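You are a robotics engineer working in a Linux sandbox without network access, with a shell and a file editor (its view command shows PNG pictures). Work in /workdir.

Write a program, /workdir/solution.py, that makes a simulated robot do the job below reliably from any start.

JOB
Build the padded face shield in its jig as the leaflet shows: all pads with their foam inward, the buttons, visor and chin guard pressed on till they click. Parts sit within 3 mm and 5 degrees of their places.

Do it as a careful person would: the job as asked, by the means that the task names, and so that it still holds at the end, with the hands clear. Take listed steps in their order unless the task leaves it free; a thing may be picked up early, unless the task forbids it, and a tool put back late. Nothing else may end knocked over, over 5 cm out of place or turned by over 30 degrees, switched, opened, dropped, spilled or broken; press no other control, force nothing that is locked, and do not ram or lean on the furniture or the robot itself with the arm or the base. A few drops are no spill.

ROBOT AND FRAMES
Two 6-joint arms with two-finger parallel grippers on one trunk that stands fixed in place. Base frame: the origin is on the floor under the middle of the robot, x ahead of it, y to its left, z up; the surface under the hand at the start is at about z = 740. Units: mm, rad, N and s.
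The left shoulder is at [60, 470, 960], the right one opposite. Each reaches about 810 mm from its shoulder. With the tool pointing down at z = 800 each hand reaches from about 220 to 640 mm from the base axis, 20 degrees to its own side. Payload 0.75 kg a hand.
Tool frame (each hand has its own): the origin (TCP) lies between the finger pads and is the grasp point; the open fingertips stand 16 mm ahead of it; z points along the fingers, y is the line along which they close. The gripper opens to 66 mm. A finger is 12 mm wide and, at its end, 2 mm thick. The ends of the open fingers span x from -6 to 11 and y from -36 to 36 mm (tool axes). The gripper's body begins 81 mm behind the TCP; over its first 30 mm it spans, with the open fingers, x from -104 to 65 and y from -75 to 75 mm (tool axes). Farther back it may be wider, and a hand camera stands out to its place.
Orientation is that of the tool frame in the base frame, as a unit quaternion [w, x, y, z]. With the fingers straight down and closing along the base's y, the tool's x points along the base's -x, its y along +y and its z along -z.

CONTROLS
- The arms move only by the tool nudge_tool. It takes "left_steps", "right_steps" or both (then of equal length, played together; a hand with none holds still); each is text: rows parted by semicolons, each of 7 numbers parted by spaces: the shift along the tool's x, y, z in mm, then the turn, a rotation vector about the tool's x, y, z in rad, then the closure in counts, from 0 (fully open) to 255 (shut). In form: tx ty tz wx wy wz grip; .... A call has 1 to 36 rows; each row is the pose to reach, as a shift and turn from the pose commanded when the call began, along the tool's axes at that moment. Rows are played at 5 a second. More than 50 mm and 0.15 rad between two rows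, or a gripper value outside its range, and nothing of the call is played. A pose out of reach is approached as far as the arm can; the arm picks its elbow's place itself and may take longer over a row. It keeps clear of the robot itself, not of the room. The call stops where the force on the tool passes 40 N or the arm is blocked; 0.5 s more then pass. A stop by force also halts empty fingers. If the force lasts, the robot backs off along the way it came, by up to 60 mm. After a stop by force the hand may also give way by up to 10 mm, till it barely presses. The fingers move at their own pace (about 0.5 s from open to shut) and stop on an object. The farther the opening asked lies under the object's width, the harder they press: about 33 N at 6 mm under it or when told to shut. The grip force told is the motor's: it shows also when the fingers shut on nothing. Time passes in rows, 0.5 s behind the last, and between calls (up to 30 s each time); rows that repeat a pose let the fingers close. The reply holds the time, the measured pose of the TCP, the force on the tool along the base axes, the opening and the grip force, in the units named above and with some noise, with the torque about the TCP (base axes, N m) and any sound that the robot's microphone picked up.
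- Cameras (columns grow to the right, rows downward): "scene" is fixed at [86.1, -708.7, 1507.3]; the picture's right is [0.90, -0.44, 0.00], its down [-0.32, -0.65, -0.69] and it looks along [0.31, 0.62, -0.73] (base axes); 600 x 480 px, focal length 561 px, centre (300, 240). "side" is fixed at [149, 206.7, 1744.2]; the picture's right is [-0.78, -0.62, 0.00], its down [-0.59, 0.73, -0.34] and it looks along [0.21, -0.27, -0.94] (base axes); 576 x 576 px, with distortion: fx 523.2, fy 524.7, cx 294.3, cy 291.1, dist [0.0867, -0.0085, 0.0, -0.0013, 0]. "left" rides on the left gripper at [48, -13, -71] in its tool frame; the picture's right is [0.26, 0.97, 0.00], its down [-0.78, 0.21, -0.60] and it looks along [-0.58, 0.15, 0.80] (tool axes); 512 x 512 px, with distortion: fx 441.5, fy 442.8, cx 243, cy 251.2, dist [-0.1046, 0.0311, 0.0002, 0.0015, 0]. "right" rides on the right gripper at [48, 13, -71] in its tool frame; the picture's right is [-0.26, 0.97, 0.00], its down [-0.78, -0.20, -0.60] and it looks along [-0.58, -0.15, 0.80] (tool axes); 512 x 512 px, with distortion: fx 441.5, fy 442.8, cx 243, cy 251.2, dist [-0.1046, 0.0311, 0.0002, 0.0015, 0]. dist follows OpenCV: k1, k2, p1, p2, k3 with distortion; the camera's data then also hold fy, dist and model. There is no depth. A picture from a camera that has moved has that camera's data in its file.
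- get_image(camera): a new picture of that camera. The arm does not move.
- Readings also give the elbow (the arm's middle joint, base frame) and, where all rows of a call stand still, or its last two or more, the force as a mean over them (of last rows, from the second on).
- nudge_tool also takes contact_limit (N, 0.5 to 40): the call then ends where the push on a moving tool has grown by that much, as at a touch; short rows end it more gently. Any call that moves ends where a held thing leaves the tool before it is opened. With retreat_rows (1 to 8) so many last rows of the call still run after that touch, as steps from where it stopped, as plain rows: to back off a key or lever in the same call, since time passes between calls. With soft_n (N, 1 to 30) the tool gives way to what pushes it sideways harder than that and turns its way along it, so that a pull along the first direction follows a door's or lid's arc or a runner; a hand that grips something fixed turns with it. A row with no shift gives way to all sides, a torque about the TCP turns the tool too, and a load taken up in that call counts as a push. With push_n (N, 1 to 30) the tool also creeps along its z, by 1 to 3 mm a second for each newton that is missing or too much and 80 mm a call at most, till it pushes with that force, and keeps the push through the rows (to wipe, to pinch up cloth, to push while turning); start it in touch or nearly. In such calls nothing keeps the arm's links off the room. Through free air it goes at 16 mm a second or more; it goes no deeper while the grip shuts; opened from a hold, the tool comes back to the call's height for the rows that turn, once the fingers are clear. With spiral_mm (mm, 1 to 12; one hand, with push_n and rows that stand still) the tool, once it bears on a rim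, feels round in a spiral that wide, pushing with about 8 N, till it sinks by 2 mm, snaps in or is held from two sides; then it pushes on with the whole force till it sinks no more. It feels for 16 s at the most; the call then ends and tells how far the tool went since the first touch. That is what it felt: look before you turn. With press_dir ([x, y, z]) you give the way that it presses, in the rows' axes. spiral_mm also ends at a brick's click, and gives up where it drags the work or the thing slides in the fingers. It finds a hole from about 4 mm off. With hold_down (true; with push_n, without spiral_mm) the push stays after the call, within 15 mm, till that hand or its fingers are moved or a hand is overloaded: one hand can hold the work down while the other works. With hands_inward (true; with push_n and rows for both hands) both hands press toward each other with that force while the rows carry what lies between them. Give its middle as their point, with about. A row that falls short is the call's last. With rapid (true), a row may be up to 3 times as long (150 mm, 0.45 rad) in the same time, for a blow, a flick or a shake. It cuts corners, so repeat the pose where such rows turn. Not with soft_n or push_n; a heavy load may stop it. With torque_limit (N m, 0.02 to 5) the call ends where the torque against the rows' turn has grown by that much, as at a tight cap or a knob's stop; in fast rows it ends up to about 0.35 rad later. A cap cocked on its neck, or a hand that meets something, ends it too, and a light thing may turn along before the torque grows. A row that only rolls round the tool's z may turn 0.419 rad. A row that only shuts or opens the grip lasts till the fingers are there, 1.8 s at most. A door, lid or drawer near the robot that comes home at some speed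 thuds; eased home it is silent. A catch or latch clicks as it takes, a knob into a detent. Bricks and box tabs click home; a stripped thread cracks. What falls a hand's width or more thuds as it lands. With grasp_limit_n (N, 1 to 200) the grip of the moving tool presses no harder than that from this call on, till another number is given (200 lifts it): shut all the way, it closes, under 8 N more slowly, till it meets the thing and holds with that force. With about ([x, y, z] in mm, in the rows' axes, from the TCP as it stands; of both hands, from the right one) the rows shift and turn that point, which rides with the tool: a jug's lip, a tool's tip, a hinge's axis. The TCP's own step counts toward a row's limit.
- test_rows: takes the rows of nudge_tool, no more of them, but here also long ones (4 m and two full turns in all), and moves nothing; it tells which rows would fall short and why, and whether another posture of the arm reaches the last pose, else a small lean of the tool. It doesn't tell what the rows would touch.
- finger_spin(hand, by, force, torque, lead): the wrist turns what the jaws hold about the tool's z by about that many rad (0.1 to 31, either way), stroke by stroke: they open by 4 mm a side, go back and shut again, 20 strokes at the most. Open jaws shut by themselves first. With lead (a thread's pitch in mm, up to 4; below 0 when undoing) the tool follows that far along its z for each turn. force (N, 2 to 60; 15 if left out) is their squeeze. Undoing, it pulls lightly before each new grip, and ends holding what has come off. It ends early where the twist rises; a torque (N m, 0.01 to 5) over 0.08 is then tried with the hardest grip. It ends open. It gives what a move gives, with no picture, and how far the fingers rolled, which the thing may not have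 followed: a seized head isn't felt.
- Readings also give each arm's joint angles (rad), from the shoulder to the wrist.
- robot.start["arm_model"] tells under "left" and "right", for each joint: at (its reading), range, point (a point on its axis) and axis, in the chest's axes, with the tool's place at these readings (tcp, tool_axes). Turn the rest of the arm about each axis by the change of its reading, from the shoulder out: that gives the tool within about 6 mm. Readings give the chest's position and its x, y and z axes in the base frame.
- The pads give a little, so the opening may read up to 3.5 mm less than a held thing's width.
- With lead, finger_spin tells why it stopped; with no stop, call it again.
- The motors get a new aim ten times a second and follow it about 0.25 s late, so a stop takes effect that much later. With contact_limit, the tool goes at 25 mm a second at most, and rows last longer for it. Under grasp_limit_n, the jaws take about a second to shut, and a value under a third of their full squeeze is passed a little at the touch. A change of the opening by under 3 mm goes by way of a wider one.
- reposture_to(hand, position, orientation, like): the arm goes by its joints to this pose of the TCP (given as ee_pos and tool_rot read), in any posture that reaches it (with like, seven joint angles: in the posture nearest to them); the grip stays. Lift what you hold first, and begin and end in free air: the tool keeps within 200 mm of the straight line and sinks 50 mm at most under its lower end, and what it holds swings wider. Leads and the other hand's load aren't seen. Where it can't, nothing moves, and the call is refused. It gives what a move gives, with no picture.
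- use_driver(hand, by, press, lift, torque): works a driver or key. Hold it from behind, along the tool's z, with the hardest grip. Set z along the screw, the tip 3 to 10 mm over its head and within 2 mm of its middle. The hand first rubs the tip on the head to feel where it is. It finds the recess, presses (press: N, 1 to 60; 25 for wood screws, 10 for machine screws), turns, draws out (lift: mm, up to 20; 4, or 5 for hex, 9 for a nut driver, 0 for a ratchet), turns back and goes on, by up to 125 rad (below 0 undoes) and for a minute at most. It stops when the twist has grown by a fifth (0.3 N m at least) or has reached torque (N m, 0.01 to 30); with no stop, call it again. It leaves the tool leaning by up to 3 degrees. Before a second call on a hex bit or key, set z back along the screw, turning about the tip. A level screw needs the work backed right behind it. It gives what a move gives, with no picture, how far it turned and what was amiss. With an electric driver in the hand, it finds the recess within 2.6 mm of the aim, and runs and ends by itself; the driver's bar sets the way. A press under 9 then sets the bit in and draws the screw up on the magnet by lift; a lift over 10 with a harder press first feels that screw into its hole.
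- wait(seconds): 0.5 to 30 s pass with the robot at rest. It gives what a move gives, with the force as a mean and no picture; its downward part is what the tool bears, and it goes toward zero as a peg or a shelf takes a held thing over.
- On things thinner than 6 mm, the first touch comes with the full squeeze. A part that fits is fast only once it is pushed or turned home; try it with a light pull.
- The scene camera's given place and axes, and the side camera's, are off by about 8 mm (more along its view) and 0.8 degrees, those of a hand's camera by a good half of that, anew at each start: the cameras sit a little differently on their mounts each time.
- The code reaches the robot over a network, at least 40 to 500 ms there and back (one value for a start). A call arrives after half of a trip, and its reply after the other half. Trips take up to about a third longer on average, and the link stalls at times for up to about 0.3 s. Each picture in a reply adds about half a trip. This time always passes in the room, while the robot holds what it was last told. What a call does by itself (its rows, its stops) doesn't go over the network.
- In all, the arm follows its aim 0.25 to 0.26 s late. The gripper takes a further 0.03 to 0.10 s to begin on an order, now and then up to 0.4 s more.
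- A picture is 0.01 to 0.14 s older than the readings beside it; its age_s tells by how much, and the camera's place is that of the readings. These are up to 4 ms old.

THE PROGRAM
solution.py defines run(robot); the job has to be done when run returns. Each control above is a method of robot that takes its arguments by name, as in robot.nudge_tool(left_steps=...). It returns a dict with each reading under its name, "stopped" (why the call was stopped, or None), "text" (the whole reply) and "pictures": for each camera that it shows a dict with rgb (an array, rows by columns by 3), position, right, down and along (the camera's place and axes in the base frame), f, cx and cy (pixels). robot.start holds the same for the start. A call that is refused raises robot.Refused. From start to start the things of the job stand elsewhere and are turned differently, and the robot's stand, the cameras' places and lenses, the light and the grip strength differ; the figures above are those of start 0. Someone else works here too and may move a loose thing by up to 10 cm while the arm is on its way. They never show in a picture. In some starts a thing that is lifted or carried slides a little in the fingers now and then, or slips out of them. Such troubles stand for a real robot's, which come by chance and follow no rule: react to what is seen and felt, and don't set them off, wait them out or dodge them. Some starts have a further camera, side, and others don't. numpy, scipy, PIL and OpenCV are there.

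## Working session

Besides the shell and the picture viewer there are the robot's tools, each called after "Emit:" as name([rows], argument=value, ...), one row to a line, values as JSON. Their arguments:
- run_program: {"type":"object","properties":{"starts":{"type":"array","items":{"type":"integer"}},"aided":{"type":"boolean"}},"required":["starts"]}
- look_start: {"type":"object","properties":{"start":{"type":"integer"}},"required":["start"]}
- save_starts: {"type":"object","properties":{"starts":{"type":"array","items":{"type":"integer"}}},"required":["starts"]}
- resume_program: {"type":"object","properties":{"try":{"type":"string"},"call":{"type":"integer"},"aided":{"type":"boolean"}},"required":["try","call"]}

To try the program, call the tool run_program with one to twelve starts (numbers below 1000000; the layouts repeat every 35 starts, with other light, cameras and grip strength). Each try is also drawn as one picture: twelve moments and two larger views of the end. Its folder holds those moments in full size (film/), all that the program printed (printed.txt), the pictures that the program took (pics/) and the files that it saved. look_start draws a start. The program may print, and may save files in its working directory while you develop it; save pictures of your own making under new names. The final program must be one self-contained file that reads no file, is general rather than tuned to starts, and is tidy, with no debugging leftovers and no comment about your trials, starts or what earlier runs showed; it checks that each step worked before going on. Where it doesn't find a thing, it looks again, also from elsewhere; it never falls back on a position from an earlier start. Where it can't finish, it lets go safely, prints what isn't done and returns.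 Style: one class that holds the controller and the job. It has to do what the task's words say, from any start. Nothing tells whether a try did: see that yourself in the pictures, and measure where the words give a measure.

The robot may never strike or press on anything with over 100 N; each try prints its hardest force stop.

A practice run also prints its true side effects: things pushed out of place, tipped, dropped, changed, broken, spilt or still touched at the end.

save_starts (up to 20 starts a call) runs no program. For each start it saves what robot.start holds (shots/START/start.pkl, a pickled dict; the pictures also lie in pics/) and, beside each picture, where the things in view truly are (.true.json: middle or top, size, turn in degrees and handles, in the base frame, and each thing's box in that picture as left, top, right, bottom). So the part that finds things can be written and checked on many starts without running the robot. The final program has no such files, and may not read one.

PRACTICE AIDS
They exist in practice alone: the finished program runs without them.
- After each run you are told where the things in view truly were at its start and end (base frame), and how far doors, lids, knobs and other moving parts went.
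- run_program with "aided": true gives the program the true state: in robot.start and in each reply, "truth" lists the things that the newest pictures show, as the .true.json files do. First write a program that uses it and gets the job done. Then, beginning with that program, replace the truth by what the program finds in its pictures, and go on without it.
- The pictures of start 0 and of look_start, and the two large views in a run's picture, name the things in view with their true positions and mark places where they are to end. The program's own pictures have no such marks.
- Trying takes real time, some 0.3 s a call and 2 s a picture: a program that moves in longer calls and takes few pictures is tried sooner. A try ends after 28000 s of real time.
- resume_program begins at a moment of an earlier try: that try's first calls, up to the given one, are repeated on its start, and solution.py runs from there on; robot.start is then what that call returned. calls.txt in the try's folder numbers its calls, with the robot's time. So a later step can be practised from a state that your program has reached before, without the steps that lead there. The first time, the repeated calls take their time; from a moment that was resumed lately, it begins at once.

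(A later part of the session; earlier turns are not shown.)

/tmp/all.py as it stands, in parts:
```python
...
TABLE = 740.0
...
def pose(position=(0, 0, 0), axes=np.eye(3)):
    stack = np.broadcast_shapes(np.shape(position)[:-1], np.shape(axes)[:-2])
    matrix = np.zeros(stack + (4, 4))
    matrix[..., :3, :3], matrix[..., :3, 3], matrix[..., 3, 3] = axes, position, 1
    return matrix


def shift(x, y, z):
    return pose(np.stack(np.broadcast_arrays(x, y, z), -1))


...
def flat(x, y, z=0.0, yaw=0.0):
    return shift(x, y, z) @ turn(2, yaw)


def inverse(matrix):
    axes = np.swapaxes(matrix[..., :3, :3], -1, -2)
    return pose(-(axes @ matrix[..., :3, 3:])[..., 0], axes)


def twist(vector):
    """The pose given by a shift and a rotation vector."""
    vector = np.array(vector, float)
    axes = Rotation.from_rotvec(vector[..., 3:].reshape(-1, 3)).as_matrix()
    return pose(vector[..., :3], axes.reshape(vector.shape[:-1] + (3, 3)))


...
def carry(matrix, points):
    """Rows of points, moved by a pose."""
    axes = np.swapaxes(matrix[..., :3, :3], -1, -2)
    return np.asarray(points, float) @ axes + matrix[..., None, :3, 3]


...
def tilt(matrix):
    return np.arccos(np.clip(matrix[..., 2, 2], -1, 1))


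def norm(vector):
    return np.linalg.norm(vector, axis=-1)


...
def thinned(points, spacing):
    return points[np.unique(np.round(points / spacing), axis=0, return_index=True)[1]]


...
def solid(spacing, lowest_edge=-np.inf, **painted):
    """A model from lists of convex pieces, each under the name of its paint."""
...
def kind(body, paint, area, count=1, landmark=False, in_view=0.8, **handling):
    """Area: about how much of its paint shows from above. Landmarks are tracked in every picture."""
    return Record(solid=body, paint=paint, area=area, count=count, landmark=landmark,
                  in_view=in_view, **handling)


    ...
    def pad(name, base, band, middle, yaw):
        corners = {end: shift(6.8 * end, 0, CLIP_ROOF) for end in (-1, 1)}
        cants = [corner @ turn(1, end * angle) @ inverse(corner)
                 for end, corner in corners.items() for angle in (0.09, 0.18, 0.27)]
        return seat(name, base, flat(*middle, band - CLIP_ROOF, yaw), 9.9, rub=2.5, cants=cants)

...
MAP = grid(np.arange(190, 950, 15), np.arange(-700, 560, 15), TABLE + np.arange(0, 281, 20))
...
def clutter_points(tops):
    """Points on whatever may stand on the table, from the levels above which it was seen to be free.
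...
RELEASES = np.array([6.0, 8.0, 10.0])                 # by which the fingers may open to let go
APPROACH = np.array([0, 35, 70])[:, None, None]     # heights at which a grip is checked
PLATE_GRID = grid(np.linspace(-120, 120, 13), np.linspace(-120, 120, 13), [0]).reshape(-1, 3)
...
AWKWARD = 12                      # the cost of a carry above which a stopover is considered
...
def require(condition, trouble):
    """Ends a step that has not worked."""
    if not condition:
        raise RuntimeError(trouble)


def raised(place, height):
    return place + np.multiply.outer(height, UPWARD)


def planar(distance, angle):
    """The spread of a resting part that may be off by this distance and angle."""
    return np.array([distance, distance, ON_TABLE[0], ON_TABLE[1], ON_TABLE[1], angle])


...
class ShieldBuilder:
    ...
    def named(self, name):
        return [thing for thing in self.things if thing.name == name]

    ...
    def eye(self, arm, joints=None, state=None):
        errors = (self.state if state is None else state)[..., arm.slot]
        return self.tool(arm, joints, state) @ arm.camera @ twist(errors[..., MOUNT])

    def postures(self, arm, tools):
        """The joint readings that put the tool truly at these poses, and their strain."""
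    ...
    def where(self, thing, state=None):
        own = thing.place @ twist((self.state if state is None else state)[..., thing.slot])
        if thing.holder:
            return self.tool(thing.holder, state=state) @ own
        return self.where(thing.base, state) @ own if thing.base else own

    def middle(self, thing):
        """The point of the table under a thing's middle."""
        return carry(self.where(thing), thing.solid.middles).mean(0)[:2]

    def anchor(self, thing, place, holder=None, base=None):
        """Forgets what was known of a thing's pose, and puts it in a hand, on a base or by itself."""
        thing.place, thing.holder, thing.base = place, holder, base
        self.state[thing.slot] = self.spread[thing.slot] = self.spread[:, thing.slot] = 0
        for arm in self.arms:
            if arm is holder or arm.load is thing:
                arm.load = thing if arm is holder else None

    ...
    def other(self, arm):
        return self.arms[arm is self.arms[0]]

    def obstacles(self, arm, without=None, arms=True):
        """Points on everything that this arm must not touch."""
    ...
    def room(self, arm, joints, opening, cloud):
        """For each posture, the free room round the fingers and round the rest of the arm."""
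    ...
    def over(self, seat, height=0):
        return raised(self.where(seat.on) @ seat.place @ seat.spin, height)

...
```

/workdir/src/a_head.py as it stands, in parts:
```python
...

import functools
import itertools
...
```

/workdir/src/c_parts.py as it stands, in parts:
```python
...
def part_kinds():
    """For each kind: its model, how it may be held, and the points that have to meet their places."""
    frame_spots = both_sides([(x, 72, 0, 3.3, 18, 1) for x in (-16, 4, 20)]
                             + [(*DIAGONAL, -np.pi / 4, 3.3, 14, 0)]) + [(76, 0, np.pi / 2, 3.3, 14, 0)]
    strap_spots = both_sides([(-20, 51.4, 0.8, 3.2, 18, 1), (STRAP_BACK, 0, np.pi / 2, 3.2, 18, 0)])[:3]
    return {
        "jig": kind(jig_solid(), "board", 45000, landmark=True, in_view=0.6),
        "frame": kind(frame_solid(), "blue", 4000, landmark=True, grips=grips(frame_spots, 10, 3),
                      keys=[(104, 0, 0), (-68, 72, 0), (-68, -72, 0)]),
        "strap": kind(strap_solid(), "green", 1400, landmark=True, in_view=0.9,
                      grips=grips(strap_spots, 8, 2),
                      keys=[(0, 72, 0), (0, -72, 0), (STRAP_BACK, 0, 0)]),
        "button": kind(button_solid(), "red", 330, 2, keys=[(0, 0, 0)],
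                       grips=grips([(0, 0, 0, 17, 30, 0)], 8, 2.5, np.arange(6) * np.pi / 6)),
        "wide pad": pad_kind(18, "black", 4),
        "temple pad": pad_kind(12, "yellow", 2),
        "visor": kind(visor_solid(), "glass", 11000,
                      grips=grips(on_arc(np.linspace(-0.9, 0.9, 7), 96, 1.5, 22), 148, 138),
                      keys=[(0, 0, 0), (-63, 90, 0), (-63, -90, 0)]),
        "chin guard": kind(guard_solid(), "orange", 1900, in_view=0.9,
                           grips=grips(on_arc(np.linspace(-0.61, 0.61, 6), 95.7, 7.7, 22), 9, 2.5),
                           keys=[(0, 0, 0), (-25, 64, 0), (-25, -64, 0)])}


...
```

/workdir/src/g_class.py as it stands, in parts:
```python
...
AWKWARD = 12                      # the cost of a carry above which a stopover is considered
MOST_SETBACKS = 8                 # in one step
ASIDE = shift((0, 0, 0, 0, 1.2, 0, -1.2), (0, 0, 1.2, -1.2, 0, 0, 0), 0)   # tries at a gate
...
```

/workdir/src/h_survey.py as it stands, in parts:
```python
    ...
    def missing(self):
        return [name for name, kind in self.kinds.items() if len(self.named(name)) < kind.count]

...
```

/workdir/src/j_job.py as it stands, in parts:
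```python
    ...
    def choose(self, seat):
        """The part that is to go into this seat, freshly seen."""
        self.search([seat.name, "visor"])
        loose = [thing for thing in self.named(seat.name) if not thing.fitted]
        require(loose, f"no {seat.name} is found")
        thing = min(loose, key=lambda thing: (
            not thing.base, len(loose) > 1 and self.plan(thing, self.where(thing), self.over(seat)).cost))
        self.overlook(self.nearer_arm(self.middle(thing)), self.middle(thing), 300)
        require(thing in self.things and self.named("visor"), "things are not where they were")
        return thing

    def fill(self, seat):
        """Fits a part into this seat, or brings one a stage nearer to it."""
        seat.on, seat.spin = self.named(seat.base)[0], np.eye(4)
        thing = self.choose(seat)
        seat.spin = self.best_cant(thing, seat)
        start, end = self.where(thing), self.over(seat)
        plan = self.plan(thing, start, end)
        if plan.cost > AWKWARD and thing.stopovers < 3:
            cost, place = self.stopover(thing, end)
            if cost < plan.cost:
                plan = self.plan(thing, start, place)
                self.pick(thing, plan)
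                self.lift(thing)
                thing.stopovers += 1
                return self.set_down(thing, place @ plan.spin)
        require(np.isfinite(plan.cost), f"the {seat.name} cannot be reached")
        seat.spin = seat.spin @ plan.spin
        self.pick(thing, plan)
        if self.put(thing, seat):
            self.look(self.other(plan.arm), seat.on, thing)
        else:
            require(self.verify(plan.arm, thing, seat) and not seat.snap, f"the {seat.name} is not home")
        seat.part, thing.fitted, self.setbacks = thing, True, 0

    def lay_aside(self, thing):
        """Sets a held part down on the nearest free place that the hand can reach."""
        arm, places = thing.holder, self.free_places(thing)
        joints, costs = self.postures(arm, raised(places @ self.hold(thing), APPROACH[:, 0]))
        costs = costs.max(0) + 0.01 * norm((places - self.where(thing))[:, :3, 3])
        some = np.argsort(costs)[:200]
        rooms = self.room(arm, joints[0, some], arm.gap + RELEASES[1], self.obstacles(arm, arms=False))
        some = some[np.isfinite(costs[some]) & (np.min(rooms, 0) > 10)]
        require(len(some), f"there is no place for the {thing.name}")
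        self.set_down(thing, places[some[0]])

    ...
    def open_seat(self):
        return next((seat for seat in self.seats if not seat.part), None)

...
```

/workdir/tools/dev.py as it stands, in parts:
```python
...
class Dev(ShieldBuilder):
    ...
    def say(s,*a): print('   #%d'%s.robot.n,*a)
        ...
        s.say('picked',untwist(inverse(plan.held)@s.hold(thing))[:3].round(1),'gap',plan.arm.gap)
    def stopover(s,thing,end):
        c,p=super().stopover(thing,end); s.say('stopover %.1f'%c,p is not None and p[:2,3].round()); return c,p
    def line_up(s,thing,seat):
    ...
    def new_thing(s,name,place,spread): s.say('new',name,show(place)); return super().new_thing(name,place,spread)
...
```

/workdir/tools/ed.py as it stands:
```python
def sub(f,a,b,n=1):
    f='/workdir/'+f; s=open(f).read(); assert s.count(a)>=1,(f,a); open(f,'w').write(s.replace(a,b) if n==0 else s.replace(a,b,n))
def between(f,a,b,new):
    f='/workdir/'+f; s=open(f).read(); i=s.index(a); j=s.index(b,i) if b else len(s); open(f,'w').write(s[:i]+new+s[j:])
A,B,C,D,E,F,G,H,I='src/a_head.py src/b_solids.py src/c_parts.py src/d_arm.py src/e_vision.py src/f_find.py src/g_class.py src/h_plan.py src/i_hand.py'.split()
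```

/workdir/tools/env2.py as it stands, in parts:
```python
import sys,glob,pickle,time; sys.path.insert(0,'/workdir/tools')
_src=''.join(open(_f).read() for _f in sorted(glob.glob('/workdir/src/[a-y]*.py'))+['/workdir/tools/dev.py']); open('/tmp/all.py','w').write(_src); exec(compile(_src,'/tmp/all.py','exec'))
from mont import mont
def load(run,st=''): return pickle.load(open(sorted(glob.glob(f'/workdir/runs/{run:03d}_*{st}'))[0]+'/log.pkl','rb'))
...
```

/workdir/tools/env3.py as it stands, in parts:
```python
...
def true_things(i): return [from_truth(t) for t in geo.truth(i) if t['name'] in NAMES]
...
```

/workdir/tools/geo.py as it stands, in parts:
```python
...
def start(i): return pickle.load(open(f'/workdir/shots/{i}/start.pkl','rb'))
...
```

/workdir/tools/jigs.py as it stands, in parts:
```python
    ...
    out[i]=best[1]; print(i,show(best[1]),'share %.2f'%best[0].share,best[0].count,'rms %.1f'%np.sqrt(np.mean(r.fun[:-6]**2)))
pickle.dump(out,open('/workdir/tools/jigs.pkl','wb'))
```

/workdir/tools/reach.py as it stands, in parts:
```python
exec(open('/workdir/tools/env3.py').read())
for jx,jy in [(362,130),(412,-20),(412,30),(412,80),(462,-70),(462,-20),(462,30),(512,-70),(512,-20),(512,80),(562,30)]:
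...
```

View /workdir/v/a.png

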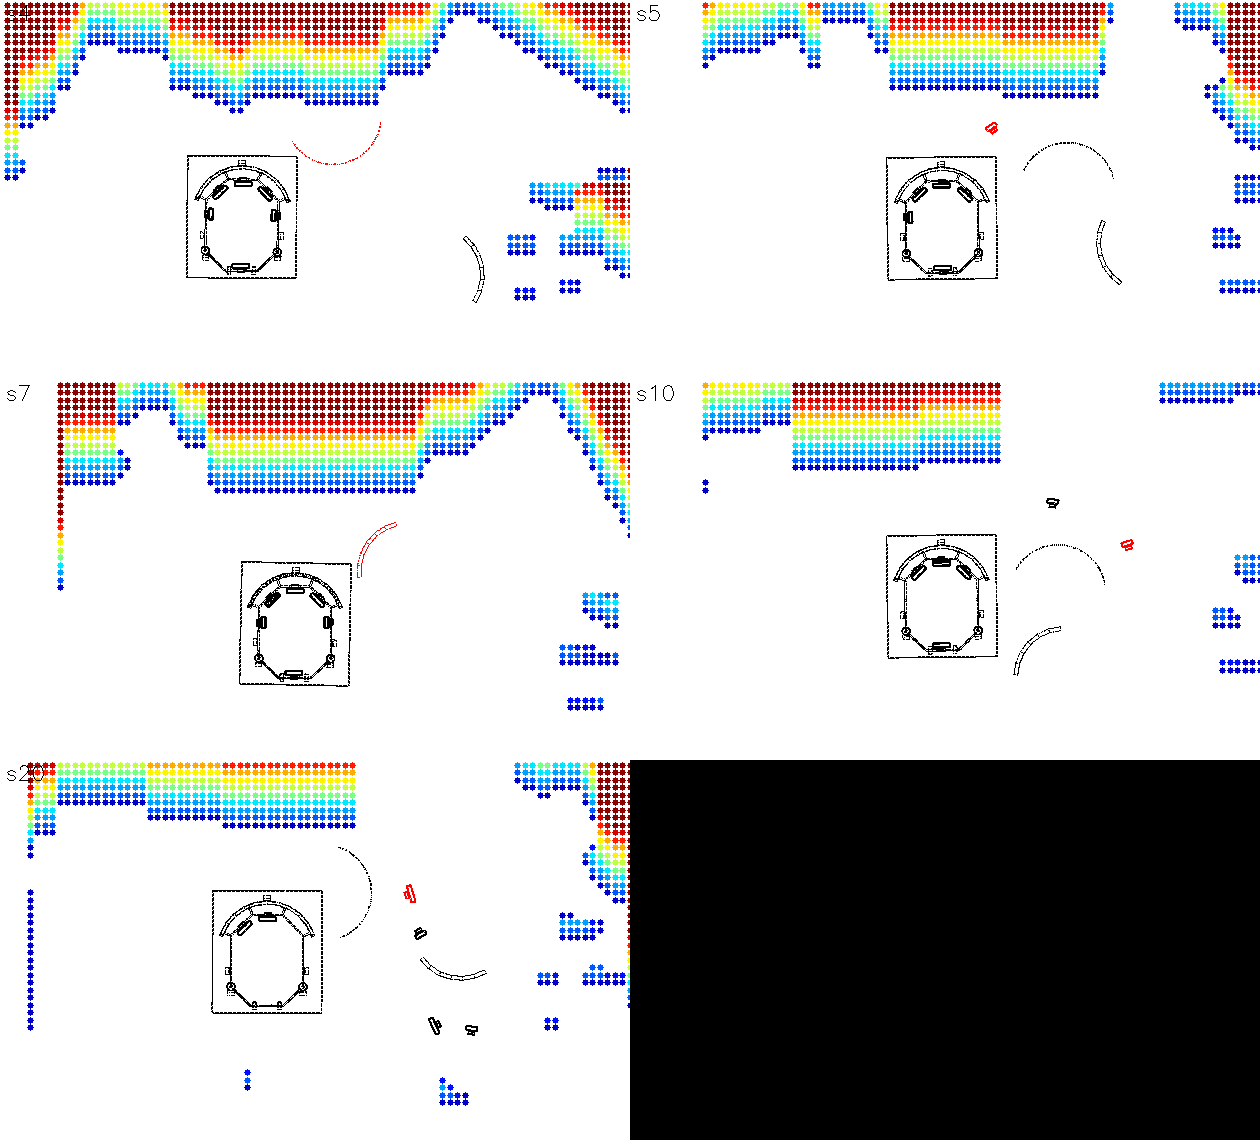

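```bash
cd /workdir; cat > src/h_plan.py <<'E'

    # ------------------------------------------------------------ choosing hand and grip

    def grip_costs(self, arm, thing, place, taking):
        """How awkward it is to take or leave a part at this place, with each of its grips.

        Gives the costs, infinite for what cannot be done, and the tool's poses in the part's frame.
        """
        grips = thing.kind.grips
        cloud = self.obstacles(arm, without=thing, arms=False)
        cloud = np.vstack([cloud, carry(place, thing.solid.cloud)])
        openings = grips.opening if taking else grips.width + RELEASES[0] - 1
        joints, costs = self.postures(arm, raised(place @ grips.tools, APPROACH))
        costs = costs.max(0)
        for opening in np.unique(openings):
            some = np.isfinite(costs) & (openings == opening)
            if some.any():
                rooms = self.room(arm, joints[:, some].reshape(-1, 6), opening, cloud)
                fingers, bulk = (room.reshape(len(APPROACH), -1).min(0) for room in rooms)
                costs[some] += np.where((fingers > 0.5) & (bulk > 4),
                                        2 / (fingers + 1e-9) + (12 / (bulk + 1e-9)) ** 2, np.inf)
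        return costs.min(0) + grips.cost / 2, grips.tools[costs.argmin(0), np.arange(len(openings))]

    def effort(self, thing, place, taking):
        """The cost of the best hand and grip at this place; high but finite where there is none."""
        return min(HOPELESS, *(self.grip_costs(arm, thing, place, taking)[0].min() for arm in self.arms))

    def plan(self, thing, start, end):
        """The best way to carry a part from one pose to another in one grip."""
        plans = []
        for arm in self.arms:
            taking, held = self.grip_costs(arm, thing, start, True)
            leaving, left = self.grip_costs(arm, thing, end, False)
            best = np.argmin(taking + leaving + self.setbacks * self.chance.random(len(taking)))
            plans.append(Record(cost=(taking + leaving)[best], arm=arm, held=held[best],
                                width=thing.kind.grips.width[best],
                                opening=thing.kind.grips.opening[best],
                                spin=left[best] @ inverse(held[best])))
        return min(plans, key=lambda plan: plan.cost)

    def destination(self, name, seat=None):
        """Where a part of this name, or the one in this seat, is to lie in the end."""
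        if name == "jig":
            return self.where(self.named("jig")[0])
        seat = seat or next(seat for seat in self.seats if seat.name == name)
        return self.destination(seat.base) @ seat.place

    def best_cant(self, thing, seat):
        """The least cant with which a hand can put the part in its seat at ease."""
        return min(seat.cants, key=lambda cant: 15 * tilt(cant) + self.effort(
            thing, self.destination(seat.name, seat) @ cant, False))

    @contextlib.contextmanager
    def supposing(self, thing, place):
        """Plans are made meanwhile as if a loose thing stood at this place."""
        kept, thing.place = thing.place, place @ inverse(twist(self.state[thing.slot]))
        yield
        thing.place = kept

    def free_places(self, thing):
        """Poses on the bare table where a part may be set down, and how far other things are."""
        cells, bare = MAP[:, :, 0], np.pad(self.tops[1:-1, 1:-1] == TABLE, 1)
        spots = cells[::2, ::2][bare[::2, ::2] & (cells[::2, ::2, 0] < 660)]
        places = flat(*spots.T[..., None], np.arange(12) * np.pi / 6).reshape(-1, 4, 4)
        places = places @ pose(-thing.solid.middles.mean(0) * (1, 1, 0))
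        others = [carry(self.where(other), other.solid.cloud) for other in self.things
                  if other is not thing] + [carry(self.destination("jig"), PLATE_GRID)]
        points = carry(places, thinned(thing.solid.cloud * (1, 1, 0), 15))[..., :2]
        edge, gap = (cKDTree(thinned(cloud[:, :2], 5)).query(points)[0].min(1)
                     for cloud in (cells[~bare], np.vstack(others)))
        free = (edge > 29) & (gap > 29)
        return places[free], gap[free]

    def stopover(self, thing, end, penalty=None):
        """The best place to set a part down and take it anew on its way, and what that costs."""
        start, grips, (places, gaps) = self.where(thing), thing.kind.grips, self.free_places(thing)
        totals = (0.002 * norm(places[:, None, :3, 3] - [start[:3, 3], end[:3, 3]]).sum(1)
                  + (20 if penalty else 2) * np.maximum(1 - gaps / 200, 0) ** 2)
        for place, taking in ((start, True), (end, False)):
            legs = []
            for arm in self.arms:
                costs = self.grip_costs(arm, thing, place, taking)[0]
                some = np.argsort(costs)[:10]
                tools = places[:, None, None] @ grips.tools[::2, some]
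                legs.append((self.postures(arm, tools)[1] + costs[some] + grips.cost[some] / 2).min((1, 2)))
            totals = totals + np.min(legs, 0)
        options = []
        for _ in range(40):
            if len(options) < 6 and np.isfinite(totals).any():
                place = places[np.argmin(totals)]
                totals[norm((places - place)[:, :2, ::3] * (80, 1)).max(1) < 50] = np.inf
                cost = self.plan(thing, start, place).cost + self.plan(thing, place, end).cost
                if np.isfinite(cost):
                    options.append((cost + (penalty(place) if penalty else 0), place))
        return min(options, key=lambda option: option[0], default=(np.inf, None))

    def clearing(self, thing, seat):
        """A move that has to come before this step, as a part and its new place, or None.

        The visor is tall. On the table it may bar the way to a part or a seat, and on the frame
        it may bar the way to the chin guard.
        """
        visor, guards = self.named("visor")[0], self.named("chin guard")
        if visor.base or thing is visor and not guards:
            return None
        wanted, seated = guards[0] if thing is visor else thing, self.destination("visor")

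        def effort(visor_place, place=self.where(wanted)):
            with self.supposing(visor, visor_place):
                return self.effort(wanted, place, True) + (
                    0 if thing is visor else self.effort(thing, self.over(seat), False))

        bearable = effort(shift(0, 0, 0)) + AWKWARD / 2
        if thing is visor and effort(seated) < bearable:
            return None
        if effort(self.where(visor)) > bearable:
            mover, place = visor, self.stopover(visor, seated, effort)[1]
        elif thing is visor:
            mover, place = wanted, self.stopover(wanted, self.destination(wanted.name),
                                                 lambda place: effort(seated, place))[1]
        else:
            return None
        return (mover, place) if place is not None and mover.stopovers < MOST_STOPOVERS else None
E
cat > /tmp/e.py <<'E'
exec(open('/workdir/tools/ed.py').read()); S='src/h_survey.py'; J='src/j_job.py'
sub(A,'import functools','import contextlib\nimport functools')
sub(G,'MOST_SETBACKS = 8 ','HOPELESS = 100                    # the cost of what cannot be done\nMOST_STOPOVERS = 4                # for one part\nMOST_SETBACKS = 8 ')
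sub(C,'96, 1.5, 22), 148, 138)','96, 1.5, 22), 150, 141)')
between(J,'    def fill','        require(np.isfinite(plan.cost)','''    def shift_aside(self, thing, place):
        plan = self.plan(thing, self.where(thing), place)
        self.pick(thing, plan)
        self.lift(thing)
        thing.stopovers += 1
        self.set_down(thing, place @ plan.spin)

    def fill(self, seat):
        """Fits a part into this seat, or brings the job a stage nearer to that."""
        seat.on, seat.spin = self.named(seat.base)[0], np.eye(4)
        thing = self.choose(seat)
        seat.spin = self.best_cant(thing, seat)
        if move := self.clearing(thing, seat):
            return self.shift_aside(*move)
        plan = self.plan(thing, self.where(thing), self.over(seat))
        if plan.cost > AWKWARD and thing.stopovers < MOST_STOPOVERS:
            cost, place = self.stopover(thing, self.over(seat))
            if cost < plan.cost:
                return self.shift_aside(thing, place)
''')
sub(J,"thing.holder, self.free_places(thing)","thing.holder, self.free_places(thing)[0]")
sub(J,'self.search([seat.name, "visor"])','self.search([seat.name, "visor"] + ["chin guard"] * (seat.name == "visor"))')
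sub('tools/dev.py',"def stopover(s,thing,end):\n        c,p=super().stopover(thing,end); s.say('stopover %.1f'%c,","def stopover(s,thing,end,*a):\n        c,p=super().stopover(thing,end,*a); s.say('stopover %.1f'%c,thing.name,")
E
python3 /tmp/e.py; cat > tools/plans.py <<'E'
"""offline: the planner alone on all layouts (parts are teleported)"""
exec(open('/workdir/tools/env3.py').read())
JIGS=pickle.load(open('/workdir/tools/jigs.pkl','rb'))
class P(ShieldBuilder):
    def search(s,n): pass
    def overlook(s,*a): pass
    def look(s,*a): pass
    def lift(s,t): pass
    def pick(s,t,plan): s.out+=' %s%s%.0f'%(t.name[0].upper(),plan.arm.name[0],plan.cost); s.worst=max(s.worst,plan.cost)
    def set_down(s,t,p): s.anchor(t,p); s.out+='>(%d,%d)'%tuple(s.middle(t))
    def put(s,t,seat): s.anchor(t,seat.place,base=seat.on); return True
seed=int(sys.argv[3]) if len(sys.argv)>3 else 0
for i in range(int(sys.argv[1]),35,int(sys.argv[2])):
    class R0: Refused=Exception; start=geo.start(i)
    b=P(R0); b.out=''; b.worst=0; J=JIGS[i]; jx,jy=np.round((J[:2,3]-(12,30))/50)*50+(12,30); b.new_thing('jig',flat(jx,jy,TABLE),planar(1,.01))
    for n,Q in true_things(i):
        Q[2,3]=TABLE
        if seed: rng=np.random.default_rng(seed+i+len(b.things)); Q=shift(*rng.normal(0,4,2),0)@Q
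        b.new_thing(n,Q,planar(1,.01))
    X,Y=MAP[:,:,0,0],MAP[:,:,0,1]
    b.tops=np.where((X>jx+240)&(abs(Y-jy-30)<230)|(X<max(190,jx-260))|(Y<jy-480)&(X>jx-180)&(X<jx+110)&((X+Y)%60<45)|(Y>jy+460),np.where(X>jx+240,1020.,760.),TABLE); b.clutter=clutter_points(b.tops)
    t0=time.time()
    try:
        while b.open_seat(): b.fill(b.open_seat())
    except RuntimeError as e: b.out+=' FAIL '+str(e)
    print('%2d'%i,b.missing() or '','%.0fs'%(time.time()-t0),b.out,flush=True)
E
export OMP_NUM_THREADS=1; (timeout 550 python3 tools/plans.py 0 2 > /tmp/p0 2>&1 & timeout 550 python3 tools/plans.py 1 2 > /tmp/p1 2>&1; wait); cat /tmp/p0 /tmp/p1 | sort -n | sed -E 's/ [A-Z][lr][0-5]( |$)/ /g; s/ [A-Z][lr][0-5]( |$)/ /g; s/ +/ /g' | cut -c1-200
```

```text
 0 23s Br3 Wr9 Tr7 
 1 53s Bl2 Wl3 Tr10>(310,-70) Cr1>(310,-100) 
 2 28s Br1 Wr2>(250,20) Wr7 Tr10 Cr6
 3 21s Sl3>(519,350) Wr8 Wr2>(309,80) Wr8 FAIL the wide pad cannot be reached
 4 45s Br2 Wr2>(310,-10) Wr2>(429,-190) Tr2>(310,20) Tr2>(310,-130) Vr14>(309,140) Cr2>(460,-130) 
 5 43s Fl2>(490,290) Sl5>(460,290) Wr5 Wr6 Vr3>(640,-460) Tr7>(460,-280) 
 6 28s Br2 Wr2 Cr5
 7 33s Br1 Wr2 Tr6 Cr3>(370,-429) 
 8 35s Br2 Wr2>(250,-10) Wr8 Wr3>(460,-310) Tr10 Vr3>(549,-279) 
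 9 29s Br1 Wr6 Tr2 Vr2>(460,-430) 
10 27s Fl2>(430,290) Sl3>(370,229) Wr10 FAIL the wide pad cannot be reached
11 30s Br2 Wr8 Tr3>(250,-40) Vr3>(280,-190) Cr6
12 26s Br5 Wr6 Tl7 
13 26s Br1 Wr6 Tr6>(489,-340) 
14 24s Br2 Wr10 Tr2>(280,20) FAIL the temple pad cannot be reached
15 45s Bl2 Wr2>(430,-190) Tr3>(370,-130) Vr2>(340,-100) 
16 23s Br2 Wr6 Tr7 
17 32s Br1 Wr6 Tr2 Cr2>(490,-370) 
18 44s Br2 Wr6 Tr4>(219,-40) Vr2>(490,-250) Cr2>(460,-340) 
19 42s Br2 Wr2>(310,-69) Wr6 Tr3>(280,140) Tr6 Vr3>(370,-130) Cr4>(400,-130) 
20 44s Sl3>(579,380) Wr2>(340,-70) Wl12 Wr2>(370,-100) Wr2>(340,-100) Wl12 Wr7 Tr2>(340,-70) Vr6>(370,-130) Vl6 Cr1>(430,-160) Cl7
21 39s Sl7>(550,470) Wr2>(340,19) Wr2>(339,20) Wr6 Tr3>(400,-100) Vr10 Cl6
22 23s Br2 Wl9 FAIL the wide pad cannot be reached
23 30s Br2 Wr10>(550,-610) Wr7 Cr5
24 32s Sl3>(520,500) Wl7 Wr2>(310,-69) Wr2>(310,-130) Tr4>(309,-10) FAIL the temple pad cannot be reached
25 32s Bl2 Wr6 Tr8 Vr2>(370,-249) 
26 33s Br2 Wr4 Vr2>(460,-430) Cr2>(490,-400) 
27 32s Br1 Wr8 Wr11 Wr6 Tr6>(310,-309) Vr2>(399,-490) Cr6
28 41s Sl3>(549,259) Wr4 Tr4 Vr2>(340,-430) Tr9>(460,-310) Cr2>(550,-430) 
29 22s Br2 Wl11 Wr10 FAIL the wide pad cannot be reached
30 25s Br2 Wr2 Cr4
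31 33s Sl2>(549,290) Wr3 Tr2 Vr3>(490,-429) 
32 19s Br2 FAIL the wide pad cannot be reached
```

```bash
cd /workdir; python3 - <<'E'
s=open('tools/plans.py').read()
i=s.index("    b.tops=np.where"); j=s.index("    t0=time")
s=s[:i]+'''    junk=sum(np.hypot(X-jx-dx,Y-jy-dy)<42 for dx,dy in ((-52,-560),(-142,-610),(-52,-660),(48,-620)))>0
    b.tops=np.where((X>jx+250)&(abs(Y-jy-30)<230),1020.,np.where((X<max(190,jx-260))|junk|(Y>jy+460),760.,TABLE)); b.clutter=clutter_points(b.tops)
'''+s[j:]
s=s.replace("for i in range(int(sys.argv[1]),35,int(sys.argv[2])):","for i in eval(sys.argv[1]):").replace("int(sys.argv[3]) if len(sys.argv)>3","int(sys.argv[2]) if len(sys.argv)>2")
s=s.replace("b.out+=' FAIL '+str(e)","b.out+=' FAIL '+str(e); seat=b.open_seat(); t=b.choose(seat); b.args=(t,b.over(seat)); b.robot=None; pickle.dump(b.__dict__,open('/tmp/f%d.pkl'%i,'wb'))")
s=s.replace("s.out+=' %s%s%.0f'%(t.name[0].upper(),plan.arm.name[0],plan.cost);","s.last=' %s%s%.0f'%(t.name[0].upper(),plan.arm.name[0],plan.cost); s.cost=plan.cost;")
s=s.replace("s.out+='>(%d,%d)'%tuple(s.middle(t))","s.out+=s.last+'>(%d,%d)'%tuple(s.middle(t))").replace("s.anchor(t,seat.place,base=seat.on); return True","s.anchor(t,seat.place,base=seat.on); s.out+=s.last*bool(s.cost>8); return True")
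open('tools/plans.py','w').write(s)
E
export OMP_NUM_THREADS=1; (timeout 550 python3 tools/plans.py "[3,10,14,22,33]" > /tmp/p0 2>&1 & timeout 550 python3 tools/plans.py "[24,29,32,34]" > /tmp/p1 2>&1; wait); cat /tmp/p0 /tmp/p1 | sort -n | cut -c1-200
```

```text
 3  33s  Sl3>(519,350) Wr8 Wr5>(460,-280) Tr2>(310,-70)
10  48s  Fl2>(430,290) Sl3>(370,229) Vr2>(370,-550) Tr5>(580,-340)
14  31s  Tr2>(280,20) Cr1>(460,-130)
22  51s  Wl9 Wr2>(550,-430) Tr4>(550,-370) Cr2>(310,-100)
24  34s  Sl3>(520,500) Wr2>(310,-69) Wr2>(310,-130) Tr4>(309,-10) Vr8
29  37s  Wl11 Wr8 Tr7>(490,-370) Vr2>(280,-190)
32  53s  Wr4>(310,-280) Tr2>(280,-130) Tl4>(520,380) Vr2>(310,-129)
33  29s  Wl9 Wr2>(310,-70) FAIL the wide pad cannot be reached
34  28s  Vr3>(519,-520)
```

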